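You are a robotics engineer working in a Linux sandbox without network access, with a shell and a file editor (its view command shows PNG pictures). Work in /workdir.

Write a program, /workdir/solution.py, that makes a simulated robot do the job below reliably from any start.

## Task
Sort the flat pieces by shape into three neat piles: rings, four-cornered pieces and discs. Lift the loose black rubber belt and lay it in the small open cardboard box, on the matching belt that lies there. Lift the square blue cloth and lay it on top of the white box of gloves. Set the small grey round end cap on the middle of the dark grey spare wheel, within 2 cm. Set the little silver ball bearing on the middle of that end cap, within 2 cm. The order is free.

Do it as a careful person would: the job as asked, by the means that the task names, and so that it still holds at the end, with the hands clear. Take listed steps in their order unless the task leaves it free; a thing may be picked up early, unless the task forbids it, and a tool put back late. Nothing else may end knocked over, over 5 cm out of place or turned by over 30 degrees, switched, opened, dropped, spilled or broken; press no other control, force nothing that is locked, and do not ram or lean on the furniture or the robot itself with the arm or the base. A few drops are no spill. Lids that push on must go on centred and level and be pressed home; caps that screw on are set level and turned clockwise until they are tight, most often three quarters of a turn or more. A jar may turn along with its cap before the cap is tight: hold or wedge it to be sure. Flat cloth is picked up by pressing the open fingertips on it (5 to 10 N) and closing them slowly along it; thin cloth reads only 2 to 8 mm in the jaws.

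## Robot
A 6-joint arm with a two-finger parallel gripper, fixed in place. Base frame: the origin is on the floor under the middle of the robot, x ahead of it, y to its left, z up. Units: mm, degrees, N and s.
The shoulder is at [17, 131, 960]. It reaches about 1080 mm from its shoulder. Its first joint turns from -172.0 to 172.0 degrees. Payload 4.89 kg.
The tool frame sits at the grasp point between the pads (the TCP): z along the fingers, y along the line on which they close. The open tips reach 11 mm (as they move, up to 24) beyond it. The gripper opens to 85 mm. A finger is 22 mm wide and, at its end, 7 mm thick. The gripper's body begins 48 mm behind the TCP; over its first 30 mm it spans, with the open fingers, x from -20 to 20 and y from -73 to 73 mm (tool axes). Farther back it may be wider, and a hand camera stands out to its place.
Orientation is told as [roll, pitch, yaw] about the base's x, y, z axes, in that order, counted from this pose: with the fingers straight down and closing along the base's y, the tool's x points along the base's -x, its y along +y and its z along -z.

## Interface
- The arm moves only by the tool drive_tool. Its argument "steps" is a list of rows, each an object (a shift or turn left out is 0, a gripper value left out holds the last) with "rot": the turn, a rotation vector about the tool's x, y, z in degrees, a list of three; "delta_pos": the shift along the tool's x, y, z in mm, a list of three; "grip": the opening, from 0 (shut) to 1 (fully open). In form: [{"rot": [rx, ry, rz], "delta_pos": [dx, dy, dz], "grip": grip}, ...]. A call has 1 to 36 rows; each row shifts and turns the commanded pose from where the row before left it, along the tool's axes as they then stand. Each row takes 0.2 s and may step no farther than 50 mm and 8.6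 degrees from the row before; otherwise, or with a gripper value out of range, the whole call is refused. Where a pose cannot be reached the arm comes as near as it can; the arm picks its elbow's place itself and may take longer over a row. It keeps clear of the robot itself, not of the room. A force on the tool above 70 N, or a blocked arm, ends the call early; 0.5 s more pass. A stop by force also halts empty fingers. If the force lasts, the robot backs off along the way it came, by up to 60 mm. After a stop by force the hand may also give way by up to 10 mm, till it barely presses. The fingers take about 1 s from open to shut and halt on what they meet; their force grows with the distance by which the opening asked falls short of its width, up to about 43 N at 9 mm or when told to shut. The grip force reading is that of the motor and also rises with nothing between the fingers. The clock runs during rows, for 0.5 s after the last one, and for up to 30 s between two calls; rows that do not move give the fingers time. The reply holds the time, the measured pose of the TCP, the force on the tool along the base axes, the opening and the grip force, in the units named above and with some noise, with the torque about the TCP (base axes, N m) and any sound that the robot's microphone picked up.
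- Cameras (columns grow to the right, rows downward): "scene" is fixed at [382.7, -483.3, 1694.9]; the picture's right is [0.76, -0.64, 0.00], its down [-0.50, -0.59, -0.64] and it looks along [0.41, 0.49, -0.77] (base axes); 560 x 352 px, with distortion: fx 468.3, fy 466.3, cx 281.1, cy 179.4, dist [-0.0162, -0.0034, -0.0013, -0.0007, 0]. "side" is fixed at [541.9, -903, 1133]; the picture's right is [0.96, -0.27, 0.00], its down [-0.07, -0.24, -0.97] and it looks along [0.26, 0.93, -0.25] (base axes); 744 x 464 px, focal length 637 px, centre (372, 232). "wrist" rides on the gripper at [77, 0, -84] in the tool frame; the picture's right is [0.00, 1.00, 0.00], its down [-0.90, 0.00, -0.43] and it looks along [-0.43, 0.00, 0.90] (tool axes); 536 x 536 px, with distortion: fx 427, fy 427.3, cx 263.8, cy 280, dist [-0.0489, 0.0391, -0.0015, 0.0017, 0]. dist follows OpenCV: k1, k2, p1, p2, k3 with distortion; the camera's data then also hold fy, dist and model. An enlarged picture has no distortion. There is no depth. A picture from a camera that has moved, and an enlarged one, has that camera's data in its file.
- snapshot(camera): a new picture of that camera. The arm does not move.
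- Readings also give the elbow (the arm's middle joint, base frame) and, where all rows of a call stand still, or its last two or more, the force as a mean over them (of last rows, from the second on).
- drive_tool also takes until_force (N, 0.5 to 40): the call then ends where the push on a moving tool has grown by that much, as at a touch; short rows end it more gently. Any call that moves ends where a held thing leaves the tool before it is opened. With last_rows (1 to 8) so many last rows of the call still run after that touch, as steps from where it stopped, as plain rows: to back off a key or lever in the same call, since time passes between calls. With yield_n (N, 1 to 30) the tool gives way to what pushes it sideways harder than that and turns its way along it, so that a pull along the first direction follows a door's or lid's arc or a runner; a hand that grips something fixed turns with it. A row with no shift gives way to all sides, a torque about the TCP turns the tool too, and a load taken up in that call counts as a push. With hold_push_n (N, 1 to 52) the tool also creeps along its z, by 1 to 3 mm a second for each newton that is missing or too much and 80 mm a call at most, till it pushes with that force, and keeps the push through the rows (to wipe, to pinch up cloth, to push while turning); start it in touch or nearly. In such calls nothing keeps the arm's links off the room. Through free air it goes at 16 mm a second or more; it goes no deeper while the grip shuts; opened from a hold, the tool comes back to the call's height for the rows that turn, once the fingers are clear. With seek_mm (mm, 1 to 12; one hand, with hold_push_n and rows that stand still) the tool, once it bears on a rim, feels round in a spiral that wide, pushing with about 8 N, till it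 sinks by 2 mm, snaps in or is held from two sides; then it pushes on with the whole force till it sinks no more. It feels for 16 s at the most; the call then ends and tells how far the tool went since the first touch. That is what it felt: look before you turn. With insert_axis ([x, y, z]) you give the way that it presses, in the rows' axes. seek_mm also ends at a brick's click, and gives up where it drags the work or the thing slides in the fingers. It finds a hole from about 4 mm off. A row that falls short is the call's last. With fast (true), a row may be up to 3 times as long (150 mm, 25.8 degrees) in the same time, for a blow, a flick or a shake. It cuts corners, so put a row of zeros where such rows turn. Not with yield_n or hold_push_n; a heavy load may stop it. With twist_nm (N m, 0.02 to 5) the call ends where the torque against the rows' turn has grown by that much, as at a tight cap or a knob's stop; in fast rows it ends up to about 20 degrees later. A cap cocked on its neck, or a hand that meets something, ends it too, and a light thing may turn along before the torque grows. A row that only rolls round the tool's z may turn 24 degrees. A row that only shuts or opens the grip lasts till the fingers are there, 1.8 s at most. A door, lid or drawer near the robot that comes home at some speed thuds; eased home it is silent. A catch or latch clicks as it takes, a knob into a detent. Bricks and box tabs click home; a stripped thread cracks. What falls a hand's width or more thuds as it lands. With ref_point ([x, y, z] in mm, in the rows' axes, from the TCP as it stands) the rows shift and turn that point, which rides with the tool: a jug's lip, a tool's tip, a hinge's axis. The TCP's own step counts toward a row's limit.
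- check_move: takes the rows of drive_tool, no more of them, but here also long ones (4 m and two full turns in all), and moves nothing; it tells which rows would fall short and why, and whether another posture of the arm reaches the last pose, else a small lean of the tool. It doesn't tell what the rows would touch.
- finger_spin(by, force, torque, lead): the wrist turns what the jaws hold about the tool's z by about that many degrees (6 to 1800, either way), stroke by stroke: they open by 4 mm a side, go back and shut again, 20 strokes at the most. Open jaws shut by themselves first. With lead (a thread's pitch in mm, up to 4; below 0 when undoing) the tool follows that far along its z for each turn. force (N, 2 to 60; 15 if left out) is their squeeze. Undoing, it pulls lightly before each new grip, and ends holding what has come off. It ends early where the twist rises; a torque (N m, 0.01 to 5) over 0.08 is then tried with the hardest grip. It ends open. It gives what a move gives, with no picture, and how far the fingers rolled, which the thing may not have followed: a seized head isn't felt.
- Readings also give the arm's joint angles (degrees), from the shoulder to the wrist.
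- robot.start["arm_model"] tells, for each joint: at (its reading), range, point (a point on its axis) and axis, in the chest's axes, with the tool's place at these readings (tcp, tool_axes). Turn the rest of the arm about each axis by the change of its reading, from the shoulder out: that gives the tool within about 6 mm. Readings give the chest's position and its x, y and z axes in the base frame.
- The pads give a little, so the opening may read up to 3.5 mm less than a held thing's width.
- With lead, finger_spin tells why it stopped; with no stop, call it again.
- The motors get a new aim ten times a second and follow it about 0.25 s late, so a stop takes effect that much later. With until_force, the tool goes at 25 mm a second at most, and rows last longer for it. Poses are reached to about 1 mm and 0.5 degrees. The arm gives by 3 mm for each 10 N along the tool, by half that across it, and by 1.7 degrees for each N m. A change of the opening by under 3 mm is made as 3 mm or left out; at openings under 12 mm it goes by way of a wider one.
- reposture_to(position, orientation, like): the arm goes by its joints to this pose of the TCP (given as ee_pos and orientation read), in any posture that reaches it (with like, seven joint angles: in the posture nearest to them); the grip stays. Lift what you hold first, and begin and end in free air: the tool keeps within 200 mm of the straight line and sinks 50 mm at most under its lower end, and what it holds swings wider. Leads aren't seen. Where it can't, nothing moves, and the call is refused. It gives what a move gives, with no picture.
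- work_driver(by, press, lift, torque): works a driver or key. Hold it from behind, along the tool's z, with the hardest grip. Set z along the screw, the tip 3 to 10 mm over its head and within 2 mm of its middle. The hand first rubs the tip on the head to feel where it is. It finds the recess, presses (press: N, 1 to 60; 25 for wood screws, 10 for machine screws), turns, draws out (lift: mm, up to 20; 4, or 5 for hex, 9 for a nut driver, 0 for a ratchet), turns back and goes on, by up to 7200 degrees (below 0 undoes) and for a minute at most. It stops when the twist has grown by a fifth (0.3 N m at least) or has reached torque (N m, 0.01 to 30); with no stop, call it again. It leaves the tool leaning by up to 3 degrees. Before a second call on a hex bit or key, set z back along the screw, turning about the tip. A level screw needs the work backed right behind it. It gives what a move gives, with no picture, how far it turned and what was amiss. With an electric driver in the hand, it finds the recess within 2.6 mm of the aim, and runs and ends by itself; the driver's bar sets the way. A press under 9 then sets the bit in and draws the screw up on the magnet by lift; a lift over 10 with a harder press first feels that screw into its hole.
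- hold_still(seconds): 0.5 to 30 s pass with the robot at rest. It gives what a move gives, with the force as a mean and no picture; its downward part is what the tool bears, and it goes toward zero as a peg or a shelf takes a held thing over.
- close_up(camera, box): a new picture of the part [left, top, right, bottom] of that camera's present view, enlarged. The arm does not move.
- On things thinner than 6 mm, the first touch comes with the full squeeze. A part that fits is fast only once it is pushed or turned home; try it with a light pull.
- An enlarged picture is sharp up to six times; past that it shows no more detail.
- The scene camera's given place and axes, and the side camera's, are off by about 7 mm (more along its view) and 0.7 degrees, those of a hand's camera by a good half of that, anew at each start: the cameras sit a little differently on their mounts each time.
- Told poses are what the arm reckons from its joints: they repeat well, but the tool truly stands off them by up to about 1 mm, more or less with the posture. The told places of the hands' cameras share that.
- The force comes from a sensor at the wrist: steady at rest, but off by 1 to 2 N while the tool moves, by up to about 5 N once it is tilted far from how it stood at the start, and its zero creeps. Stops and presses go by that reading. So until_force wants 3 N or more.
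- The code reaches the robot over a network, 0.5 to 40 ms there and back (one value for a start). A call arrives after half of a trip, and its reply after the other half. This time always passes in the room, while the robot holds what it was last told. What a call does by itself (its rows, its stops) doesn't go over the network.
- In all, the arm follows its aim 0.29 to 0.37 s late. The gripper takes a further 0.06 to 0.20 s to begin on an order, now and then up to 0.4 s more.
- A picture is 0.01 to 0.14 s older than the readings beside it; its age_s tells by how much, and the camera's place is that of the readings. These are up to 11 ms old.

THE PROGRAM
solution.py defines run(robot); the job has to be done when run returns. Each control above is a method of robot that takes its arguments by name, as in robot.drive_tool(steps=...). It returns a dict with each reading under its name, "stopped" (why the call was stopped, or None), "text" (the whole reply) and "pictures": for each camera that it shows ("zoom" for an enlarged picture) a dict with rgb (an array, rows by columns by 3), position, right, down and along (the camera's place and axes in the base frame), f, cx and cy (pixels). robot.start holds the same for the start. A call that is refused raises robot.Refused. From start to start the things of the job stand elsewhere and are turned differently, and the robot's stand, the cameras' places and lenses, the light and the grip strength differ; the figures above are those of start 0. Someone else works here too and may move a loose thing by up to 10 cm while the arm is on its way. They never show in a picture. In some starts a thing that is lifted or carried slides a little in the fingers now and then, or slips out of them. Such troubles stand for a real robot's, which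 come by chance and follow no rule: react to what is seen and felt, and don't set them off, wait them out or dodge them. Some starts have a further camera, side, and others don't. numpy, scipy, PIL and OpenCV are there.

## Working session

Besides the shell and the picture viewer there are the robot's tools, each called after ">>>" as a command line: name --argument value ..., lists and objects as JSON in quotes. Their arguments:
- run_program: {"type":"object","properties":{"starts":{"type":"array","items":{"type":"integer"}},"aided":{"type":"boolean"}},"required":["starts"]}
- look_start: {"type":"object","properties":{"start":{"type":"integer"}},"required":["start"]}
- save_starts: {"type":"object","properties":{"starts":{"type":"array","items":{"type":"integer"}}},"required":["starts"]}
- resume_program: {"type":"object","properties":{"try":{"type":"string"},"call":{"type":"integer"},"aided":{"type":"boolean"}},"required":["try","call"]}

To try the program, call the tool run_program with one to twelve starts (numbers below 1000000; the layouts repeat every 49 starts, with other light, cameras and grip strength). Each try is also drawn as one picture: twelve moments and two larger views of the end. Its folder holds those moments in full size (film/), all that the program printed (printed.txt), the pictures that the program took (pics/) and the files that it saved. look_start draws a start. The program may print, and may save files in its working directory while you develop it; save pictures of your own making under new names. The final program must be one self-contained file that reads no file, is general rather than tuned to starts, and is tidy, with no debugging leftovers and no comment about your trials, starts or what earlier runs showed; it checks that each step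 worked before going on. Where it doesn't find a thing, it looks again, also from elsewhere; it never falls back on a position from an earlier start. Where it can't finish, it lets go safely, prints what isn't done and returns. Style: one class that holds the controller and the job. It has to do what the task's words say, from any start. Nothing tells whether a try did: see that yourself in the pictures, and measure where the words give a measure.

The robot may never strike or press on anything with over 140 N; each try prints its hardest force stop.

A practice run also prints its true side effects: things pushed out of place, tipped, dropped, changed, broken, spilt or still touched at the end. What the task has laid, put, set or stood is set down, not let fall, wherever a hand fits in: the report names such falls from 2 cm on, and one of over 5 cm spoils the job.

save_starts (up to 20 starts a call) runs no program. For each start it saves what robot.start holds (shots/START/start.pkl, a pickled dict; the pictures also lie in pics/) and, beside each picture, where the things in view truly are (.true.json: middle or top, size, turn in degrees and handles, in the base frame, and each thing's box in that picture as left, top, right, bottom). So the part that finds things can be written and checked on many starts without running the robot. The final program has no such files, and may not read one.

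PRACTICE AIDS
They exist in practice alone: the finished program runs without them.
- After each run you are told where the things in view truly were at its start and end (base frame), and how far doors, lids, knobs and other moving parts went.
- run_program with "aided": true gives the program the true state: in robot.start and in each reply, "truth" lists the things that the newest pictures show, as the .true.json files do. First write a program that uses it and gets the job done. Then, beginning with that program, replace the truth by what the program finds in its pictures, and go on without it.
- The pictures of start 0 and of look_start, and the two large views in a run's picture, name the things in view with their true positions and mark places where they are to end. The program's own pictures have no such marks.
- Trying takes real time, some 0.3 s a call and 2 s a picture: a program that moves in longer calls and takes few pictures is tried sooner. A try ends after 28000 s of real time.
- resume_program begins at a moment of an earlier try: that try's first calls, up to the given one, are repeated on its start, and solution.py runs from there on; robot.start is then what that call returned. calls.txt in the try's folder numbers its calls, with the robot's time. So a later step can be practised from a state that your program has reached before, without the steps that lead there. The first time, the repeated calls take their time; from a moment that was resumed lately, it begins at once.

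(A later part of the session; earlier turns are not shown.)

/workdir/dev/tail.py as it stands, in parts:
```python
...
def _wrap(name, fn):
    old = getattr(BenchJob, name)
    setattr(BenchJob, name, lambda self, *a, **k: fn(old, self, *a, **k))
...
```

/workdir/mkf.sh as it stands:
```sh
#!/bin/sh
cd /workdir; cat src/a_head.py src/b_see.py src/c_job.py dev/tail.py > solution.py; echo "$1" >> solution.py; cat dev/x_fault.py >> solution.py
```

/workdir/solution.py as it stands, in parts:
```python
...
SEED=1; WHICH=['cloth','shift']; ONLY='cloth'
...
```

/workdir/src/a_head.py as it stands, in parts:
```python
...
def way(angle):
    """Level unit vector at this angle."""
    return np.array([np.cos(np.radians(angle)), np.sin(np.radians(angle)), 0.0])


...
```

>>> run_program --starts '[49,50,53,54,56,58]' --aided true

```text
start 49: the program ran to its end; ended at 133 s after 64 calls; force stops 0; side effects: none; picture: runs/031_start49/film.png
truly, at the start (base frame, mm): roll end cap middle [744.0, 118.0, 788.0], turned -142.0 degrees; spare wheel middle [847.0, -25.0, 791.0], turned -23.0 degrees; ball bearing middle [720.0, -115.0, 783.0], turned -3.0 degrees; new belt middle [925.0, 350.0, 786.0]; belt box middle [756.0, 337.0, 796.0], turned -148.0 degrees; microfibre cloth middle [732.0, -252.0, 783.0], its own corners [[612.0, -140.0, 783.0], [619.0, -364.0, 784.0], [845.0, -359.0, 783.0], [838.0, -135.0, 784.0]], 100% lying open; box of nitrile gloves middle [986.0, -227.0, 813.0], turned -41.0 degrees; boxed belt middle [756.0, 337.0, 790.0]; belt box lid middle [820.0, 237.0, 845.0], turned to 150.0 degrees (shut 0.0, open 150.0)
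truly, at the end (base frame, mm): roll end cap middle [744.0, 118.0, 788.0], turned -142.0 degrees; spare wheel middle [847.0, -25.0, 791.0], turned -23.0 degrees; ball bearing middle [720.0, -115.0, 783.0], turned -3.0 degrees; new belt middle [925.0, 350.0, 786.0]; belt box middle [756.0, 337.0, 796.0], turned -148.0 degrees; microfibre cloth middle [968.0, -219.0, 843.0], its own corners [[1061.0, -168.0, 783.0], [1056.0, -258.0, 852.0], [865.0, -251.0, 784.0], [993.0, -326.0, 850.0]], 47% lying open; box of nitrile gloves middle [986.0, -227.0, 813.0], turned -41.0 degrees; drill clutch ring middle [1052.0, -406.0, 978.0], turned to 60.0 degrees (shut 0.0, open 120.0); yellow direction slider middle [1009.0, -426.0, 951.0], slid to 0.0 (shut -5.0, open 5.0); drill chuck middle [1081.0, -392.0, 978.0], turned to 0.0 degrees (shut 0.0, open 360.0); brown cordless drill middle [986.0, -436.0, 916.0], turned 25.0 degrees; sole plate screw middle [1112.0, -56.0, 828.0], turned -90.0 degrees; brown-band battery middle [1005.0, -427.0, 811.0], turned 25.0 degrees; black pen torch middle [1186.0, -250.0, 791.0], turned -90.0 degrees
truly, parts that move: belt box lid turns from 0 (shut) to 150 (open) degrees: 150 at the start, 150 to 150 on the way, 150 at the end; worn bristle barrel turns from 0 (shut) to 360 (open) degrees: -0 at the start, -0 to -0 on the way, -0 at the end; yellow direction slider slides from -5 (shut) to 5 (open) mm: 0 at the start, 0 to 0 on the way, 0 at the end; drill clutch ring turns from 0 (shut) to 120 (open) degrees: 60 at the start, 60 to 60 on the way, 60 at the end; drill chuck turns from 0 (shut) to 360 (open) degrees: 0 at the start, 0 to 0 on the way, 0 at the end; drill trigger slides from 0 (shut) to 8 (open) mm: -0 at the start, -0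 to -0 on the way, -0 at the end; east vacuum wheel turns from 0 (shut) to 360 (open) degrees: 0 at the start, 0 to 0 on the way, 0 at the end
80s FAULT drop cloth at [ 780. -193. 1120.]
84s lay_cloth: RuntimeError('the cloth slipped out of the fingers')
86s search cloth
133s 15 pictures

start 50: the program ran to its end; ended at 137 s after 66 calls; force stops 0; side effects: none; picture: runs/031_start50/film.png
truly, at the start (base frame, mm): roll end cap middle [729.0, 54.0, 788.0], turned 3.0 degrees; spare wheel middle [969.0, 140.0, 791.0], turned 128.0 degrees; ball bearing middle [759.0, -63.0, 783.0], turned 84.0 degrees; new belt middle [925.0, 400.0, 786.0]; belt box middle [783.0, 357.0, 796.0], turned -158.0 degrees; microfibre cloth middle [732.0, -202.0, 783.0], its own corners [[612.0, -90.0, 783.0], [618.0, -314.0, 784.0], [845.0, -309.0, 783.0], [838.0, -85.0, 784.0]], 100% lying open; box of nitrile gloves middle [966.0, -200.0, 813.0], turned -4.0 degrees
truly, at the end (base frame, mm): roll end cap middle [729.0, 54.0, 788.0], turned 3.0 degrees; spare wheel middle [969.0, 140.0, 791.0], turned 128.0 degrees; ball bearing middle [759.0, -63.0, 783.0], turned 84.0 degrees; new belt middle [925.0, 400.0, 786.0]; belt box middle [783.0, 357.0, 796.0], turned -158.0 degrees; microfibre cloth middle [963.0, -177.0, 841.0], its own corners [[1078.0, -275.0, 848.0], [930.0, -137.0, 849.0], [862.0, -121.0, 783.0], [870.0, -275.0, 843.0]], 62% lying open; box of nitrile gloves middle [966.0, -200.0, 813.0], turned -4.0 degrees; drill clutch ring middle [1052.0, -356.0, 978.0], turned to 60.0 degrees (shut 0.0, open 120.0); yellow direction slider middle [1009.0, -376.0, 951.0], slid to 0.0 (shut -5.0, open 5.0); brown cordless drill middle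 [986.0, -387.0, 916.0], turned 25.0 degrees; drill chuck middle [1081.0, -343.0, 978.0], turned to 0.0 degrees (shut 0.0, open 360.0); drill trigger middle [1023.0, -370.0, 934.0], slid to -0.0 (shut 0.0, open 8.0); brown-band battery middle [1005.0, -378.0, 811.0], turned 25.0 degrees; sole plate screw middle [1112.0, -6.0, 828.0], turned -90.0 degrees; sole plate screw middle [1170.0, 3.0, 852.0], turned -90.0 degrees; black pen torch middle [1186.0, -200.0, 791.0], turned -90.0 degrees
truly, parts that move: belt box lid turns from 0 (shut) to 150 (open) degrees: 150 at the start, 150 to 150 on the way, 150 at the end; worn bristle barrel turns from 0 (shut) to 360 (open) degrees: -0 at the start, -0 to -0 on the way, -0 at the end; yellow direction slider slides from -5 (shut) to 5 (open) mm: 0 at the start, 0 to 0 on the way, 0 at the end; drill trigger slides from 0 (shut) to 8 (open) mm: -0 at the start, -0 to -0 on the way, -0 at the end; drill clutch ring turns from 0 (shut) to 120 (open) degrees: 60 at the start, 60 to 60 on the way, 60 at the end; drill chuck turns from 0 (shut) to 360 (open) degrees: 0 at the start, 0 to 0 on the way, 0 at the end; east vacuum wheel turns from 0 (shut) to 360 (open) degrees: 0 at the start, 0 to 0 on the way, 0 at the end
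85s FAULT drop cloth at [ 747. -153. 1131.]
90s lay_cloth: RuntimeError('the cloth slipped out of the fingers')
92s search cloth
137s 16 pictures

start 53: the program ran to its end; ended at 132 s after 64 calls; force stops 0; side effects: none; picture: runs/031_start53/film.png
truly, at the start (base frame, mm): roll end cap middle [773.0, 291.0, 788.0], turned -24.0 degrees; spare wheel middle [961.0, 234.0, 791.0], turned -116.0 degrees; ball bearing middle [609.0, 252.0, 783.0], turned 102.0 degrees; new belt middle [925.0, 450.0, 786.0]; belt box middle [771.0, 634.0, 796.0], turned -149.0 degrees; microfibre cloth middle [732.0, -152.0, 783.0], its own corners [[612.0, -40.0, 783.0], [619.0, -264.0, 784.0], [845.0, -259.0, 783.0], [838.0, -35.0, 784.0]], 100% lying open; box of nitrile gloves middle [977.0, -90.0, 813.0], turned -171.0 degrees
truly, at the end (base frame, mm): roll end cap middle [773.0, 291.0, 788.0], turned -24.0 degrees; spare wheel middle [961.0, 234.0, 791.0], turned -116.0 degrees; ball bearing middle [609.0, 252.0, 783.0], turned 102.0 degrees; new belt middle [925.0, 450.0, 786.0]; belt box middle [771.0, 634.0, 796.0], turned -149.0 degrees; microfibre cloth middle [1003.0, -95.0, 854.0], its own corners [[1004.0, -76.0, 849.0], [931.0, -72.0, 850.0], [955.0, -191.0, 809.0], [944.0, -157.0, 856.0]], 41% lying open; box of nitrile gloves middle [977.0, -90.0, 813.0], turned -171.0 degrees; drill clutch ring middle [1052.0, -306.0, 978.0], turned to 60.0 degrees (shut 0.0, open 120.0); drill chuck middle [1081.0, -292.0, 978.0], turned to 0.0 degrees (shut 0.0, open 360.0); yellow direction slider middle [1009.0, -326.0, 951.0], slid to 0.0 (shut -5.0, open 5.0); brown cordless drill middle [986.0, -336.0, 916.0], turned 25.0 degrees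; drill trigger middle [1023.0, -319.0, 934.0], slid to -0.0 (shut 0.0, open 8.0); sole plate screw middle [1112.0, 44.0, 828.0], turned -90.0 degrees; sole plate screw middle [1170.0, 53.0, 852.0], turned -90.0 degrees; brown-band battery middle [1005.0, -327.0, 811.0], turned 25.0 degrees; black pen torch middle [1186.0, -150.0, 791.0], turned -90.0 degrees
truly, parts that move: belt box lid turns from 0 (shut) to 150 (open) degrees: 150 at the start, 150 to 150 on the way, 150 at the end; worn bristle barrel turns from 0 (shut) to 360 (open) degrees: -0 at the start, -0 to -0 on the way, -0 at the end; yellow direction slider slides from -5 (shut) to 5 (open) mm: 0 at the start, 0 to 0 on the way, 0 at the end; drill trigger slides from 0 (shut) to 8 (open) mm: -0 at the start, -0 to -0 on the way, -0 at the end; drill clutch ring turns from 0 (shut) to 120 (open) degrees: 60 at the start, 60 to 60 on the way, 60 at the end; drill chuck turns from 0 (shut) to 360 (open) degrees: 0 at the start, 0 to 0 on the way, 0 at the end; east vacuum wheel turns from 0 (shut) to 360 (open) degrees: 0 at the start, 0 to 0 on the way, 0 at the end
82s FAULT drop cloth at [ 779. -107. 1078.]
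86s lay_cloth: RuntimeError('the cloth slipped out of the fingers')
88s search cloth
132s 15 pictures

start 54: the program ran to its end; ended at 124 s after 60 calls; force stops 0; side effects: none; picture: runs/031_start54/film.png
truly, at the start (base frame, mm): roll end cap middle [662.0, 131.0, 788.0], turned -15.0 degrees; spare wheel middle [931.0, 95.0, 791.0], turned 41.0 degrees; ball bearing middle [854.0, 202.0, 783.0], turned -94.0 degrees; new belt middle [925.0, 350.0, 786.0]; belt box middle [637.0, 482.0, 796.0], turned -91.0 degrees; microfibre cloth middle [732.0, -252.0, 783.0], its own corners [[612.0, -140.0, 783.0], [618.0, -364.0, 784.0], [845.0, -359.0, 783.0], [838.0, -135.0, 784.0]], 100% lying open; box of nitrile gloves middle [1005.0, -229.0, 813.0], turned -109.0 degrees
truly, at the end (base frame, mm): roll end cap middle [662.0, 131.0, 788.0], turned -15.0 degrees; spare wheel middle [931.0, 95.0, 791.0], turned 41.0 degrees; ball bearing middle [854.0, 202.0, 783.0], turned -94.0 degrees; new belt middle [925.0, 350.0, 786.0]; belt box middle [637.0, 482.0, 796.0], turned -91.0 degrees; microfibre cloth middle [998.0, -233.0, 849.0], its own corners [[1058.0, -111.0, 846.0], [898.0, -227.0, 782.0], [904.0, -262.0, 849.0], [1040.0, -242.0, 849.0]], 56% lying open; box of nitrile gloves middle [1004.0, -229.0, 813.0], turned -109.0 degrees; drill clutch ring middle [1052.0, -406.0, 978.0], turned to 60.0 degrees (shut 0.0, open 120.0); drill chuck middle [1081.0, -393.0, 978.0], turned to 0.0 degrees (shut 0.0, open 360.0); yellow direction slider middle [1009.0, -426.0, 951.0], slid to 0.0 (shut -5.0, open 5.0); brown cordless drill middle [986.0, -437.0, 916.0], turned 25.0 degrees; drill trigger middle [1023.0, -420.0,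 934.0], slid to -0.0 (shut 0.0, open 8.0); sole plate screw middle [1112.0, -56.0, 828.0], turned -90.0 degrees; brown-band battery middle [1005.0, -428.0, 811.0], turned 25.0 degrees; sole plate screw middle [1170.0, -47.0, 852.0], turned -90.0 degrees; black pen torch middle [1186.0, -250.0, 791.0], turned -90.0 degrees
truly, parts that move: belt box lid turns from 0 (shut) to 150 (open) degrees: 150 at the start, 150 to 150 on the way, 150 at the end; worn bristle barrel turns from 0 (shut) to 360 (open) degrees: -0 at the start, -0 to -0 on the way, -0 at the end; drill clutch ring turns from 0 (shut) to 120 (open) degrees: 60 at the start, 60 to 60 on the way, 60 at the end; drill chuck turns from 0 (shut) to 360 (open) degrees: 0 at the start, 0 to 0 on the way, 0 at the end; yellow direction slider slides from -5 (shut) to 5 (open) mm: 0 at the start, 0 to 0 on the way, 0 at the end; drill trigger slides from 0 (shut) to 8 (open) mm: -0 at the start, -0 to -0 on the way, -0 at the end; east vacuum wheel turns from 0 (shut) to 360 (open) degrees: 0 at the start, 0 to 0 on the way, 0 at the end
69s FAULT drop cloth at [ 731. -215.  978.]
73s lay_cloth: RuntimeError('the cloth slipped out of the fingers')
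76s search cloth
124s 14 pictures

start 56: the program ran to its end; ended at 136 s after 61 calls; force stops 0; side effects: none; picture: runs/031_start56/film.png
truly, at the start (base frame, mm): roll end cap middle [638.0, 276.0, 788.0], turned 16.0 degrees; spare wheel middle [618.0, 71.0, 791.0], turned -46.0 degrees; ball bearing middle [529.0, 1.0, 783.0], turned -38.0 degrees; new belt middle [825.0, 400.0, 786.0]; belt box middle [616.0, 561.0, 796.0], turned -121.0 degrees; microfibre cloth middle [632.0, -202.0, 783.0], its own corners [[512.0, -90.0, 783.0], [518.0, -314.0, 784.0], [745.0, -309.0, 783.0], [738.0, -85.0, 784.0]], 100% lying open; box of nitrile gloves middle [851.0, -78.0, 813.0], turned 77.0 degrees
truly, at the end (base frame, mm): roll end cap middle [638.0, 276.0, 788.0], turned 16.0 degrees; spare wheel middle [618.0, 71.0, 791.0], turned -46.0 degrees; ball bearing middle [529.0, 1.0, 783.0], turned -38.0 degrees; new belt middle [825.0, 400.0, 786.0]; belt box middle [616.0, 561.0, 796.0], turned -121.0 degrees; microfibre cloth middle [875.0, -86.0, 848.0], its own corners [[900.0, -81.0, 854.0], [778.0, -9.0, 839.0], [775.0, -82.0, 850.0], [897.0, -128.0, 849.0]], 46% lying open; box of nitrile gloves middle [851.0, -78.0, 813.0], turned 77.0 degrees; drill clutch ring middle [952.0, -356.0, 978.0], turned to 60.0 degrees (shut 0.0, open 120.0); drill chuck middle [981.0, -343.0, 978.0], turned to 0.0 degrees (shut 0.0, open 360.0); sole plate screw middle [1012.0, -6.0, 828.0], turned -90.0 degrees; brown cordless drill middle [886.0, -387.0, 916.0], turned 25.0 degrees; sole plate screw middle [1070.0, 3.0, 852.0], turned -90.0 degrees; worn bristle barrel middle [1036.0, 141.0, 820.0], turned to -0.0 degrees (shut 0.0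, open 360.0); brown-band battery middle [905.0, -378.0, 811.0], turned 25.0 degrees; black pen torch middle [1086.0, -200.0, 791.0], turned -90.0 degrees
truly, parts that move: drill clutch ring turns from 0 (shut) to 120 (open) degrees: 60 at the start, 60 to 60 on the way, 60 at the end; yellow direction slider slides from -5 (shut) to 5 (open) mm: 0 at the start, 0 to 0 on the way, 0 at the end; drill trigger slides from 0 (shut) to 8 (open) mm: -0 at the start, -0 to -0 on the way, -0 at the end; belt box lid turns from 0 (shut) to 150 (open) degrees: 150 at the start, 150 to 150 on the way, 150 at the end; worn bristle barrel turns from 0 (shut) to 360 (open) degrees: -0 at the start, -0 to -0 on the way, -0 at the end; white height cam turns from 0 (shut) to 180 (open) degrees: 0 at the start, 0 to 0 on the way, 0 at the end; drill chuck turns from 0 (shut) to 360 (open) degrees: 0 at the start, 0 to 0 on the way, 0 at the end; east vacuum wheel turns from 0 (shut) to 360 (open) degrees: 0 at the start, 0 to 0 on the way, 0 at the end
82s FAULT drop cloth at [ 632. -162. 1088.]
86s lay_cloth: RuntimeError('the cloth slipped out of the fingers')
89s search cloth
136s 14 pictures

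start 58: the program ran to its end; ended at 218 s after 110 calls; force stops 0; side effects: none; picture: runs/031_start58/film.png
truly, at the start (base frame, mm): roll end cap middle [743.0, -51.0, 788.0], turned -154.0 degrees; spare wheel middle [871.0, 142.0, 791.0], turned 128.0 degrees; ball bearing middle [646.0, 186.0, 783.0], turned 163.0 degrees; new belt middle [925.0, 350.0, 786.0]; belt box middle [670.0, 310.0, 796.0], turned 146.0 degrees; microfibre cloth middle [732.0, -252.0, 783.0], its own corners [[612.0, -140.0, 783.0], [618.0, -364.0, 784.0], [845.0, -359.0, 783.0], [838.0, -135.0, 784.0]], 100% lying open; box of nitrile gloves middle [959.0, -181.0, 813.0], turned -80.0 degrees; belt box lid middle [604.0, 212.0, 845.0], turned to 150.0 degrees (shut 0.0, open 150.0); boxed belt middle [670.0, 310.0, 790.0]
truly, at the end (base frame, mm): roll end cap middle [743.0, -51.0, 788.0], turned -154.0 degrees; spare wheel middle [871.0, 142.0, 791.0], turned 128.0 degrees; ball bearing middle [646.0, 186.0, 783.0], turned 163.0 degrees; new belt middle [925.0, 350.0, 786.0]; belt box middle [670.0, 310.0, 796.0], turned 146.0 degrees; microfibre cloth middle [977.0, -198.0, 858.0], its own corners [[1027.0, -141.0, 846.0], [864.0, -253.0, 818.0], [963.0, -120.0, 849.0], [979.0, -110.0, 849.0]], 35% lying open; box of nitrile gloves middle [958.0, -181.0, 813.0], turned -80.0 degrees; drill clutch ring middle [1052.0, -406.0, 978.0], turned to 60.0 degrees (shut 0.0, open 120.0); drill chuck middle [1081.0, -393.0, 978.0], turned to 0.0 degrees (shut 0.0, open 360.0); yellow direction slider middle [1009.0, -426.0, 951.0], slid to 0.0 (shut -5.0, open 5.0); brown cordless drill middle [986.0, -437.0, 916.0], turned 25.0 degrees; drill trigger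 middle [1023.0, -420.0, 934.0], slid to -0.0 (shut 0.0, open 8.0); sole plate screw middle [1112.0, -56.0, 828.0], turned -90.0 degrees; brown-band battery middle [1005.0, -428.0, 811.0], turned 25.0 degrees; black pen torch middle [1186.0, -250.0, 791.0], turned -90.0 degrees
truly, parts that move: belt box lid turns from 0 (shut) to 150 (open) degrees: 150 at the start, 150 to 150 on the way, 150 at the end; worn bristle barrel turns from 0 (shut) to 360 (open) degrees: -0 at the start, -0 to -0 on the way, -0 at the end; yellow direction slider slides from -5 (shut) to 5 (open) mm: 0 at the start, 0 to 0 on the way, 0 at the end; drill clutch ring turns from 0 (shut) to 120 (open) degrees: 60 at the start, 60 to 60 on the way, 60 at the end; drill chuck turns from 0 (shut) to 360 (open) degrees: 0 at the start, 0 to 0 on the way, 0 at the end; drill trigger slides from 0 (shut) to 8 (open) mm: -0 at the start, -0 to -0 on the way, -0 at the end; east vacuum wheel turns from 0 (shut) to 360 (open) degrees: 0 at the start, 0 to 0 on the way, 0 at the end
85s FAULT drop cloth at [ 944. -181.  923.]
88s lay_cloth: RuntimeError('the cloth slipped out of the fingers')
91s search cloth
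140s check_cloth: RuntimeError("the cloth doesn't lie on the glove box")
178s check_cloth: RuntimeError("the cloth doesn't lie on the glove box")
218s 24 pictures
```

```bash
cd /workdir; cat >> dev/x_fault.py <<'EOF'
if globals().get('STALE'):
    _SR=np.random.default_rng(0); _LATE={}
    def _stale(old, self):
        global _SR
        old(self); _SR=np.random.default_rng(int(self.things['cap'].place[0]*100)+SEED)
        names=list(self.things); _SR.shuffle(names)
        for n in names[:3]:
            s=way(_SR.uniform(0,360))*_SR.uniform(60,100); t=self.things[n]; t.place=t.place+s
            if n=='belt': t.wall=[(f+s,a) for f,a in t.wall]
            print('STALE',n,s.round())
        for n in [n for n in names[3:] if n not in('glove box',)][:2]: _LATE[n]=way(_SR.uniform(0,360))*_SR.uniform(15,70)
    _wrap('get_bearings',_stale)
    def _late(old, self, name, *a):
        t=old(self,name,*a)
        if name in _LATE and (self.held or name not in('wheel','belt box')):
            s=_LATE.pop(name); t.place=t.place+s; print(f'{self._t:.0f}s LATE',name,s.round())
            if name=='belt': t.wall=[(f+s,a) for f,a in t.wall]
            if name=='cloth': t.points=t.points+s
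        return t
    _wrap('home_in',_late)
EOF
./mkf.sh "SEED=1; WHICH=[]; STALE=1"
```

```text
(no output)
```

>>> run_program --starts '[59,60,61,62,63,64]' --aided true

```text
start 59: the program ran to its end; ended at 250 s after 156 calls; force stops 0; side effects: none; picture: runs/032_start59/film.png
truly, at the start (base frame, mm): roll end cap middle [513.0, 128.0, 788.0], turned 37.0 degrees; spare wheel middle [735.0, 265.0, 791.0], turned -20.0 degrees; ball bearing middle [564.0, -17.0, 783.0], turned 171.0 degrees; new belt middle [825.0, 400.0, 786.0]; belt box middle [567.0, 548.0, 796.0], turned -131.0 degrees; microfibre cloth middle [632.0, -202.0, 783.0], its own corners [[512.0, -90.0, 783.0], [518.0, -314.0, 784.0], [745.0, -309.0, 783.0], [738.0, -85.0, 784.0]], 100% lying open; box of nitrile gloves middle [877.0, -158.0, 813.0], turned -161.0 degrees; boxed belt middle [567.0, 548.0, 790.0]; belt box lid middle [657.0, 471.0, 845.0], turned to 150.0 degrees (shut 0.0, open 150.0)
truly, at the end (base frame, mm): roll end cap middle [733.0, 264.0, 811.0], turned 21.0 degrees; spare wheel middle [735.0, 265.0, 791.0], turned -20.0 degrees; ball bearing middle [734.0, 265.0, 822.0], turned -168.0 degrees; new belt middle [566.0, 544.0, 804.0]; belt box middle [567.0, 548.0, 796.0], turned -130.0 degrees; microfibre cloth middle [868.0, -159.0, 855.0], its own corners [[884.0, -134.0, 849.0], [739.0, -135.0, 844.0], [760.0, -196.0, 851.0], [904.0, -176.0, 849.0]], 58% lying open; box of nitrile gloves middle [877.0, -158.0, 813.0], turned -161.0 degrees; drill clutch ring middle [952.0, -356.0, 978.0], turned to 60.0 degrees (shut 0.0, open 120.0); drill chuck middle [981.0, -343.0, 978.0], turned to 0.0 degrees (shut 0.0, open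 360.0); yellow direction slider middle [909.0, -376.0, 951.0], slid to 0.0 (shut -5.0, open 5.0); drill trigger middle [923.0, -370.0, 934.0], slid to -0.0 (shut 0.0, open 8.0); brown cordless drill middle [886.0, -387.0, 916.0], turned 25.0 degrees; sole plate screw middle [1012.0, -6.0, 828.0], turned -90.0 degrees; brown-band battery middle [905.0, -378.0, 811.0], turned 25.0 degrees; black pen torch middle [1086.0, -200.0, 791.0], turned -90.0 degrees
truly, parts that move: belt box lid turns from 0 (shut) to 150 (open) degrees: 150 at the start, 150 to 150 on the way, 150 at the end; yellow direction slider slides from -5 (shut) to 5 (open) mm: 0 at the start, 0 to 0 on the way, 0 at the end; drill trigger slides from 0 (shut) to 8 (open) mm: -0 at the start, -0 to -0 on the way, -0 at the end; drill clutch ring turns from 0 (shut) to 120 (open) degrees: 60 at the start, 60 to 60 on the way, 60 at the end; worn bristle barrel turns from 0 (shut) to 360 (open) degrees: -0 at the start, -0 to -0 on the way, -0 at the end; white height cam turns from 0 (shut) to 180 (open) degrees: 0 at the start, 0 to 0 on the way, 0 at the end; west vacuum wheel turns from 0 (shut) to 360 (open) degrees: -0 at the start, -0 to -0 on the way, -0 at the end; drill chuck turns from 0 (shut) to 360 (open) degrees: 0 at the start, 0 to 0 on the way, 0 at the end
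STALE belt box [-17. -67.   0.]
STALE cloth [ 45. -61.   0.]
STALE wheel [38. 65.  0.]
64s LATE belt [-22.   9.   0.]
72s box_belt: RuntimeError('the fingers missed the belt')
149s LATE bearing [ 11. -43.   0.]
156s set_bearing: RuntimeError('the fingers missed the bearing')
All four steps are done and checked.
250s 33 pictures

start 60: the program ran to its end; ended at 296 s after 186 calls; force stops 0; side effects: none; picture: runs/032_start60/film.png
truly, at the start (base frame, mm): roll end cap middle [735.0, 314.0, 788.0], turned -141.0 degrees; spare wheel middle [893.0, 282.0, 791.0], turned 96.0 degrees; ball bearing middle [653.0, 117.0, 783.0], turned -158.0 degrees; new belt middle [875.0, 400.0, 786.0]; belt box middle [679.0, 499.0, 796.0], turned -30.0 degrees; microfibre cloth middle [682.0, -202.0, 783.0], its own corners [[562.0, -90.0, 783.0], [569.0, -314.0, 784.0], [795.0, -309.0, 783.0], [788.0, -85.0, 784.0]], 100% lying open; box of nitrile gloves middle [893.0, -187.0, 813.0], turned 103.0 degrees
truly, at the end (base frame, mm): roll end cap middle [892.0, 276.0, 811.0], turned -162.0 degrees; spare wheel middle [894.0, 277.0, 791.0], turned 95.0 degrees; ball bearing middle [893.0, 276.0, 822.0], turned -154.0 degrees; new belt middle [678.0, 496.0, 804.0]; belt box middle [678.0, 500.0, 796.0], turned -30.0 degrees; microfibre cloth middle [898.0, -186.0, 846.0], its own corners [[917.0, -149.0, 849.0], [795.0, -101.0, 811.0], [830.0, -312.0, 828.0], [925.0, -203.0, 849.0]], 70% lying open; box of nitrile gloves middle [893.0, -187.0, 813.0], turned 103.0 degrees; drill clutch ring middle [1002.0, -356.0, 978.0], turned to 60.0 degrees (shut 0.0, open 120.0); drill chuck middle [1031.0, -342.0, 978.0], turned to 0.0 degrees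 (shut 0.0, open 360.0); brown cordless drill middle [936.0, -386.0, 916.0], turned 25.0 degrees; drill trigger middle [973.0, -369.0, 934.0], slid to -0.0 (shut 0.0, open 8.0); brown-band battery middle [955.0, -377.0, 811.0], turned 25.0 degrees; sole plate screw middle [1062.0, -6.0, 828.0], turned -90.0 degrees; black pen torch middle [1136.0, -200.0, 791.0], turned -90.0 degrees
truly, parts that move: belt box lid turns from 0 (shut) to 150 (open) degrees: 150 at the start, 150 to 150 on the way, 150 at the end; worn bristle barrel turns from 0 (shut) to 360 (open) degrees: -0 at the start, -0 to -0 on the way, -0 at the end; white height cam turns from 0 (shut) to 180 (open) degrees: 0 at the start, 0 to 0 on the way, 0 at the end; west vacuum wheel turns from 0 (shut) to 360 (open) degrees: -0 at the start, -0 to -0 on the way, -0 at the end; drill trigger slides from 0 (shut) to 8 (open) mm: -0 at the start, -0 to -0 on the way, -0 at the end; drill clutch ring turns from 0 (shut) to 120 (open) degrees: 60 at the start, 60 to 60 on the way, 60 at the end; drill chuck turns from 0 (shut) to 360 (open) degrees: 0 at the start, 0 to 0 on the way, 0 at the end; east vacuum wheel turns from 0 (shut) to 360 (open) degrees: 0 at the start, 0 to 0 on the way, 0 at the end
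STALE wheel [-19. -60.   0.]
STALE cloth [-48. -60.   0.]
STALE cap [ 76. -52.   0.]
66s LATE belt [22. -4.  0.]
72s box_belt: RuntimeError("the fingers didn't come down on the surface")
87s box_belt: RuntimeError("the fingers didn't come down on the surface")
109s LATE belt box [ 67. -19.   0.]
116s box_belt: RuntimeError("the belt doesn't go down into the box")
198s search wheel
All four steps are done and checked.
296s 40 pictures

start 61: the program ran to its end; ended at 869 s after 620 calls; force stops 0; side effects: none; picture: runs/032_start61/film.png
truly, at the start (base frame, mm): roll end cap middle [783.0, 468.0, 788.0], turned -108.0 degrees; spare wheel middle [876.0, 266.0, 791.0], turned 30.0 degrees; ball bearing middle [761.0, 296.0, 783.0], turned 14.0 degrees; new belt middle [875.0, 450.0, 786.0]; belt box middle [745.0, 705.0, 796.0], turned 12.0 degrees; microfibre cloth middle [682.0, -152.0, 783.0], its own corners [[562.0, -40.0, 783.0], [569.0, -264.0, 784.0], [795.0, -259.0, 783.0], [788.0, -35.0, 784.0]], 100% lying open; box of nitrile gloves middle [942.0, -114.0, 813.0], turned 8.0 degrees
truly, at the end (base frame, mm): roll end cap middle [930.0, 240.0, 799.0], turned -148.0 degrees; spare wheel middle [876.0, 266.0, 791.0], turned 30.0 degrees; ball bearing middle [761.0, 296.0, 783.0], turned 14.0 degrees; new belt middle [746.0, 699.0, 804.0]; belt box middle [745.0, 705.0, 796.0], turned 12.0 degrees; microfibre cloth middle [933.0, -114.0, 855.0], its own corners [[954.0, -89.0, 849.0], [811.0, -82.0, 850.0], [822.0, -110.0, 846.0], [959.0, -153.0, 849.0]], 53% lying open; box of nitrile gloves middle [942.0, -114.0, 813.0], turned 8.0 degrees; drill clutch ring middle [1002.0, -306.0, 978.0], turned to 60.0 degrees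 (shut 0.0, open 120.0); drill chuck middle [1031.0, -293.0, 978.0], turned to 0.0 degrees (shut 0.0, open 360.0); yellow direction slider middle [959.0, -326.0, 951.0], slid to 0.0 (shut -5.0, open 5.0); drill trigger middle [973.0, -320.0, 934.0], slid to -0.0 (shut 0.0, open 8.0); brown cordless drill middle [936.0, -337.0, 916.0], turned 25.0 degrees; sole plate screw middle [1062.0, 44.0, 828.0], turned -90.0 degrees; brown-band battery middle [955.0, -328.0, 811.0], turned 25.0 degrees; black pen torch middle [1136.0, -150.0, 791.0], turned -90.0 degrees
truly, parts that move: worn bristle barrel turns from 0 (shut) to 360 (open) degrees: -0 at the start, -0 to -0 on the way, -0 at the end; white height cam turns from 0 (shut) to 180 (open) degrees: 0 at the start, 0 to 0 on the way, 0 at the end; belt box lid turns from 0 (shut) to 150 (open) degrees: 150 at the start, 150 to 150 on the way, 150 at the end; new bristle barrel turns from 0 (shut) to 360 (open) degrees: 0 at the start, 0 to 0 on the way, 0 at the end; west vacuum wheel turns from 0 (shut) to 360 (open) degrees: -0 at the start, -0 to -0 on the way, -0 at the end; east vacuum wheel turns from 0 (shut) to 360 (open) degrees: 0 at the start, 0 to 0 on the way, 0 at the end; grey recline pedal turns from 0 (shut) to -14 (open) degrees: 0 at the start, 0 to 0 on the way, 0 at the end; yellow direction slider slides from -5 (shut) to 5 (open) mm: 0 at the start, 0 to 0 on the way, 0 at the end
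STALE cloth [-15. -77.   0.]
STALE belt box [-29.  60.   0.]
STALE cap [87. 33.  0.]
103s search cap
123s LATE wheel [ 52. -24.   0.]
136s check_cap: RuntimeError("the cap isn't on the middle of the wheel")
139s search cap
missing ['cap']
missing ['cap']
missing ['cap']
missing ['cap']
241s set_cap: LookupError("the cap can't be found")
245s search cap
missing ['cap']
missing ['cap']
missing ['cap']
missing ['cap']
349s set_bearing: LookupError("the cap can't be found")
408s check_cap: RuntimeError("the cap isn't on the middle of the wheel")
410s check_bearing: RuntimeError("the cap isn't on the middle of the wheel")
414s search cap
missing ['cap']
missing ['cap']
missing ['cap']
missing ['cap']
516s set_cap: LookupError("the cap can't be found")
520s search cap
missing ['cap']
missing ['cap']
missing ['cap']
missing ['cap']
622s set_bearing: LookupError("the cap can't be found")
634s check_cap: RuntimeError("the cap isn't on the middle of the wheel")
636s check_bearing: RuntimeError("the cap isn't on the middle of the wheel")
640s search cap
missing ['cap']
missing ['cap']
missing ['cap']
missing ['cap']
742s set_cap: LookupError("the cap can't be found")
746s search cap
missing ['cap']
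missing ['cap']
missing ['cap']
missing ['cap']
849s set_bearing: LookupError("the cap can't be found")
861s check_cap: RuntimeError("the cap isn't on the middle of the wheel")
863s check_bearing: RuntimeError("the cap isn't on the middle of the wheel")
Not done: cap on the wheel (the cap isn't on the middle of the wheel).
Not done: bearing on the cap (the cap isn't on the middle of the wheel).
869s 192 pictures

start 62: the program ran to its end; ended at 288 s after 175 calls; force stops 0; side effects: none; picture: runs/032_start62/film.png
truly, at the start (base frame, mm): roll end cap middle [816.0, 361.0, 788.0], turned 101.0 degrees; spare wheel middle [757.0, 245.0, 791.0], turned -110.0 degrees; ball bearing middle [620.0, 239.0, 783.0], turned 15.0 degrees; new belt middle [925.0, 400.0, 786.0]; belt box middle [726.0, 558.0, 796.0], turned 107.0 degrees; microfibre cloth middle [732.0, -202.0, 783.0], its own corners [[612.0, -90.0, 783.0], [619.0, -314.0, 784.0], [845.0, -309.0, 783.0], [838.0, -85.0, 784.0]], 100% lying open; box of nitrile gloves middle [958.0, -97.0, 813.0], turned -113.0 degrees
truly, at the end (base frame, mm): roll end cap middle [755.0, 245.0, 811.0], turned 109.0 degrees; spare wheel middle [757.0, 245.0, 791.0], turned -110.0 degrees; ball bearing middle [755.0, 245.0, 822.0], turned 11.0 degrees; new belt middle [728.0, 556.0, 804.0]; belt box middle [725.0, 558.0, 796.0], turned 108.0 degrees; microfibre cloth middle [953.0, -97.0, 850.0], its own corners [[989.0, -85.0, 849.0], [874.0, -18.0, 818.0], [879.0, -43.0, 813.0], [967.0, -207.0, 849.0]], 51% lying open; box of nitrile gloves middle [958.0, -97.0, 813.0], turned -113.0 degrees; drill clutch ring middle [1052.0, -356.0, 978.0], turned to 60.0 degrees (shut 0.0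, open 120.0); drill chuck middle [1081.0, -342.0, 978.0], turned to 0.0 degrees (shut 0.0, open 360.0); drill trigger middle [1023.0, -369.0, 934.0], slid to -0.0 (shut 0.0, open 8.0); brown cordless drill middle [986.0, -386.0, 916.0], turned 25.0 degrees; sole plate screw middle [1112.0, -6.0, 828.0], turned -90.0 degrees; sole plate screw middle [1170.0, 3.0, 852.0], turned -90.0 degrees; brown-band battery middle [1005.0, -377.0, 811.0], turned 25.0 degrees; worn bristle barrel middle [1136.0, 141.0, 820.0], turned to -0.0 degrees (shut 0.0, open 360.0)
truly, parts that move: belt box lid turns from 0 (shut) to 150 (open) degrees: 150 at the start, 150 to 150 on the way, 150 at the end; worn bristle barrel turns from 0 (shut) to 360 (open) degrees: -0 at the start, -0 to -0 on the way, -0 at the end; white height cam turns from 0 (shut) to 180 (open) degrees: 0 at the start, 0 to 0 on the way, 0 at the end; west vacuum wheel turns from 0 (shut) to 360 (open) degrees: -0 at the start, -0 to -0 on the way, -0 at the end; new bristle barrel turns from 0 (shut) to 360 (open) degrees: 0 at the start, 0 to 0 on the way, 0 at the end; drill trigger slides from 0 (shut) to 8 (open) mm: -0 at the start, -0 to -0 on the way, -0 at the end; drill clutch ring turns from 0 (shut) to 120 (open) degrees: 60 at the start, 60 to 60 on the way, 60 at the end; drill chuck turns from 0 (shut) to 360 (open) degrees: 0 at the start, 0 to 0 on the way, 0 at the end
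STALE belt [ 10. -81.   0.]
STALE wheel [-24.  56.   0.]
STALE cloth [-25.  60.   0.]
81s LATE belt box [ 7. 37.  0.]
88s box_belt: RuntimeError("the belt doesn't go down into the box")
156s LATE cap [-22.   4.   0.]
164s set_cap: RuntimeError('the fingers missed the cap')
189s search wheel
All four steps are done and checked.
288s 37 pictures

start 63: the program ran to its end; ended at 430 s after 298 calls; force stops 0; side effects: none; picture: runs/032_start63/film.png
truly, at the start (base frame, mm): roll end cap middle [644.0, 243.0, 788.0], turned -141.0 degrees; spare wheel middle [958.0, 107.0, 791.0], turned -66.0 degrees; ball bearing middle [781.0, -53.0, 783.0], turned -144.0 degrees; new belt middle [875.0, 400.0, 786.0]; belt box middle [625.0, 545.0, 796.0], turned -73.0 degrees; microfibre cloth middle [682.0, -202.0, 783.0], its own corners [[562.0, -90.0, 783.0], [568.0, -314.0, 784.0], [795.0, -309.0, 783.0], [788.0, -85.0, 784.0]], 100% lying open; box of nitrile gloves middle [950.0, -95.0, 813.0], turned -102.0 degrees
truly, at the end (base frame, mm): roll end cap middle [908.0, 69.0, 798.0], turned 171.0 degrees; spare wheel middle [958.0, 107.0, 791.0], turned -66.0 degrees; ball bearing middle [781.0, -53.0, 783.0], turned -144.0 degrees; new belt middle [629.0, 546.0, 804.0]; belt box middle [625.0, 545.0, 796.0], turned -73.0 degrees; microfibre cloth middle [948.0, -85.0, 849.0], its own corners [[905.0, -49.0, 849.0], [839.0, -89.0, 809.0], [865.0, -132.0, 838.0], [1007.0, -136.0, 783.0]], 47% lying open; box of nitrile gloves middle [950.0, -95.0, 813.0], turned -102.0 degrees; drill clutch ring middle [1002.0, -356.0, 978.0], turned to 60.0 degrees (shut 0.0, open 120.0); drill chuck middle [1031.0, -343.0, 978.0], turned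 to 0.0 degrees (shut 0.0, open 360.0); sole plate screw middle [1062.0, -6.0, 828.0], turned -90.0 degrees; brown cordless drill middle [936.0, -387.0, 916.0], turned 25.0 degrees; sole plate screw middle [1120.0, 3.0, 852.0], turned -90.0 degrees; worn bristle barrel middle [1086.0, 141.0, 820.0], turned to -0.0 degrees (shut 0.0, open 360.0); black pen torch middle [1136.0, -200.0, 791.0], turned -90.0 degrees; brown-band battery middle [955.0, -378.0, 811.0], turned 25.0 degrees; black sole plate middle [1162.0, 150.0, 861.0], turned -90.0 degrees
truly, parts that move: belt box lid turns from 0 (shut) to 150 (open) degrees: 150 at the start, 150 to 150 on the way, 150 at the end; worn bristle barrel turns from 0 (shut) to 360 (open) degrees: -0 at the start, -0 to -0 on the way, -0 at the end; white height cam turns from 0 (shut) to 180 (open) degrees: 0 at the start, 0 to 0 on the way, 0 at the end; west vacuum wheel turns from 0 (shut) to 360 (open) degrees: -0 at the start, -0 to -0 on the way, -0 at the end; east vacuum wheel turns from 0 (shut) to 360 (open) degrees: 0 at the start, 0 to 0 on the way, 0 at the end; drill chuck turns from 0 (shut) to 360 (open) degrees: 0 at the start, 0 to 0 on the way, 0 at the end; drill clutch ring turns from 0 (shut) to 120 (open) degrees: 60 at the start, 60 to 60 on the way, 60 at the end; yellow direction slider slides from -5 (shut) to 5 (open) mm: 0 at the start, 0 to 0 on the way, 0 at the end
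STALE belt box [ 6. 75.  0.]
STALE belt [-63.  35.   0.]
STALE cap [ 83. -19.   0.]
120s LATE wheel [-46. -35.   0.]
132s check_cap: RuntimeError("the cap isn't on the middle of the wheel")
136s search cap
143s search cap
152s set_cap: RuntimeError("the fingers didn't come down on the surface")
157s search cap
167s search cap
174s search cap
183s set_cap: RuntimeError("the fingers didn't come down on the surface")
188s search cap
197s set_cap: RuntimeError("the fingers didn't come down on the surface")
200s set_bearing: LookupError('there is no cap on the wheel')
206s LATE cloth [ 51. -22.   0.]
254s check_cap: RuntimeError("the cap isn't on the middle of the wheel")
256s check_bearing: RuntimeError("the cap isn't on the middle of the wheel")
263s search cap
274s set_cap: RuntimeError("the fingers didn't come down on the surface")
281s search cap
290s set_cap: RuntimeError("the fingers didn't come down on the surface")
298s search cap
309s set_cap: RuntimeError("the fingers didn't come down on the surface")
316s search cap
325s set_cap: RuntimeError("the fingers didn't come down on the surface")
327s set_bearing: LookupError('there is no cap on the wheel')
341s check_cap: RuntimeError("the cap isn't on the middle of the wheel")
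343s check_bearing: RuntimeError("the cap isn't on the middle of the wheel")
350s search cap
362s set_cap: RuntimeError("the fingers didn't come down on the surface")
373s set_cap: RuntimeError("the fingers didn't come down on the surface")
380s search cap
391s set_cap: RuntimeError("the fingers didn't come down on the surface")
396s search cap
408s set_cap: RuntimeError("the fingers didn't come down on the surface")
411s set_bearing: LookupError('there is no cap on the wheel')
424s check_cap: RuntimeError("the cap isn't on the middle of the wheel")
426s check_bearing: RuntimeError("the cap isn't on the middle of the wheel")
Not done: cap on the wheel (the cap isn't on the middle of the wheel).
Not done: bearing on the cap (the cap isn't on the middle of the wheel).
430s 72 pictures

start 64: the program ran to its end; ended at 261 s after 162 calls; force stops 0; side effects: none; picture: runs/032_start64/film.png
truly, at the start (base frame, mm): roll end cap middle [731.0, 270.0, 788.0], turned -71.0 degrees; spare wheel middle [779.0, 76.0, 791.0], turned -168.0 degrees; ball bearing middle [636.0, 246.0, 783.0], turned -22.0 degrees; new belt middle [875.0, 450.0, 786.0]; belt box middle [593.0, 473.0, 796.0], turned -92.0 degrees; microfibre cloth middle [682.0, -152.0, 783.0], its own corners [[562.0, -40.0, 783.0], [569.0, -264.0, 784.0], [795.0, -259.0, 783.0], [788.0, -35.0, 784.0]], 100% lying open; box of nitrile gloves middle [915.0, -88.0, 813.0], turned -5.0 degrees; belt box lid middle [711.0, 469.0, 845.0], turned to 150.0 degrees (shut 0.0, open 150.0); boxed belt middle [593.0, 473.0, 790.0]
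truly, at the end (base frame, mm): roll end cap middle [778.0, 75.0, 811.0], turned -84.0 degrees; spare wheel middle [779.0, 76.0, 791.0], turned -168.0 degrees; ball bearing middle [779.0, 75.0, 822.0], turned -46.0 degrees; new belt middle [592.0, 476.0, 804.0]; belt box middle [593.0, 473.0, 796.0], turned -92.0 degrees; microfibre cloth middle [911.0, -87.0, 855.0], its own corners [[935.0, -75.0, 849.0], [800.0, -17.0, 851.0], [800.0, -68.0, 847.0], [932.0, -125.0, 849.0]], 55% lying open; box of nitrile gloves middle [915.0, -88.0, 813.0], turned -5.0 degrees; drill clutch ring middle [1002.0, -306.0, 978.0], turned to 60.0 degrees (shut 0.0, open 120.0); drill chuck middle [1031.0, -293.0, 978.0], turned to 0.0 degrees (shut 0.0, open 360.0); drill trigger middle [973.0, -320.0, 934.0], slid to -0.0 (shut 0.0, open 8.0); brown cordless drill middle [936.0, -337.0, 916.0], turned 25.0 degrees; sole plate screw middle [1062.0, 44.0, 828.0], turned -90.0 degrees; sole plate screw middle [1120.0, 53.0, 852.0], turned -90.0 degrees; brown-band battery middle [955.0, -328.0, 811.0], turned 25.0 degrees; black pen torch middle [1136.0, -150.0, 791.0], turned -90.0 degrees
truly, parts that move: belt box lid turns from 0 (shut) to 150 (open) degrees: 150 at the start, 150 to 150 on the way, 150 at the end; worn bristle barrel turns from 0 (shut) to 360 (open) degrees: -0 at the start, -0 to -0 on the way, -0 at the end; white height cam turns from 0 (shut) to 180 (open) degrees: 0 at the start, 0 to 0 on the way, 0 at the end; west vacuum wheel turns from 0 (shut) to 360 (open) degrees: -0 at the start, -0 to -0 on the way, -0 at the end; drill clutch ring turns from 0 (shut) to 120 (open) degrees: 60 at the start, 60 to 60 on the way, 60 at the end; drill chuck turns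 from 0 (shut) to 360 (open) degrees: 0 at the start, 0 to 0 on the way, 0 at the end; east vacuum wheel turns from 0 (shut) to 360 (open) degrees: 0 at the start, 0 to 0 on the way, 0 at the end; yellow direction slider slides from -5 (shut) to 5 (open) mm: 0 at the start, 0 to 0 on the way, 0 at the end
STALE belt box [-47.  60.   0.]
STALE cap [-74. -41.   0.]
STALE wheel [ 78. -62.   0.]
70s LATE belt [ 17. -37.   0.]
79s box_belt: RuntimeError('the fingers missed the belt')
127s search cap
146s search wheel
166s LATE bearing [-29. -35.   0.]
174s set_bearing: RuntimeError('the fingers missed the bearing')
All four steps are done and checked.
261s 35 pictures
```

```bash
cd /workdir; grep -n -E 'picture|sight|>>|!!' runs/032_start61/trace.txt | sed -n '/set_cap/,+26p' | head -34 | cut -c1-90;  grep -E 'picture|sight|>>|!!' runs/032_start63/trace.txt | sed -n '/set_cap/,+26p' | head -30 | cut -c1-90
```

```text
48:>> set_cap
50:   102.8 picture #13
51:         sight cap [783.4, 467.0, 779.5] yaw 80 score 0.48
54:   106.5 picture #14
55:         sight cap [782.7, 466.3, 779.5] yaw 72 score 0.95
57:   109.7 picture #15
58:         sight cap [783.2, 466.9, 779.5] yaw 74 score 0.95
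66:   122.9 picture #16
67:         sight wheel [873.8, 263.8, 779.5] yaw 0 score 0.75
73:>> check_cap
75:   133.6 picture #17
76:         sight wheel [874.8, 263.6, 779.5] yaw 0 score 1.00
78:   135.7 picture #18
79:         sight wheel [874.2, 263.7, 779.5] yaw 0 score 1.00
80:!! check_cap RuntimeError("the cap isn't on the middle of the wheel")
81:>> set_cap
83:   139.2 picture #19
84:         sight cap [873.1, 225.6, 779.5] yaw 30 score 0.23
87:   142.4 picture #20
88:         sight cap [1131.0, 169.6, 779.5] yaw 22 score 0.33
90:   146.3 picture #21
91:         sight cap [924.7, 248.9, 779.5] yaw 44 score 0.41
93:   152.0 picture #22
94:         sight cap [1120.4, 139.3, 779.5] yaw 30 score 0.35
96:   156.8 picture #23
97:         sight cap [760.1, 719.7, 779.5] yaw 64 score 0.20
99:   163.0 picture #24
148:!! set_cap LookupError("the cap can't be found")
149:>> let_go
152:>> set_bearing
155:   249.2 picture #46
156:         sight cap [1131.3, 171.0, 779.5] yaw 10 score 0.32
158:   253.1 picture #47
159:         sight cap [925.1, 249.3, 779.5] yaw 40 score 0.35
>> set_cap
   102.7 picture #14
         sight cap [643.3, 244.2, 779.6] yaw 38 score 0.89
   105.7 picture #15
         sight cap [644.3, 243.8, 779.6] yaw 36 score 0.93
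   119.5 picture #16
         sight wheel [956.8, 107.2, 779.6] yaw 0 score 0.78
>> check_cap
   129.9 picture #17
         sight wheel [956.7, 106.9, 779.6] yaw 0 score 1.00
   132.0 picture #18
         sight wheel [956.1, 107.3, 779.6] yaw 0 score 1.00
!! check_cap RuntimeError("the cap isn't on the middle of the wheel")
>> set_cap
   135.7 picture #19
         sight cap [918.4, 63.5, 779.6] yaw 72 score 0.35
   139.5 picture #20
         sight cap [916.3, 73.4, 779.6] yaw 32 score 0.76
   142.7 picture #21
         sight cap [922.6, 81.1, 779.6] yaw 0 score 0.46
   145.7 picture #22
         sight cap [916.1, 73.2, 779.6] yaw 32 score 0.77
   148.8 picture #23
         sight cap [915.0, 75.8, 779.6] yaw 16 score 0.47
!! set_cap RuntimeError("the fingers didn't come down on the surface")
>> let_go
>> set_cap
!! set_cap RuntimeError("the fingers didn't come down on the surface")
>> let_go
>> set_cap
```

```bash
cd /workdir; python dev/rp.py 032_start61:16,18,19,20,21 032_start63:16,18,19,20,21
```

```text
(no output)
```

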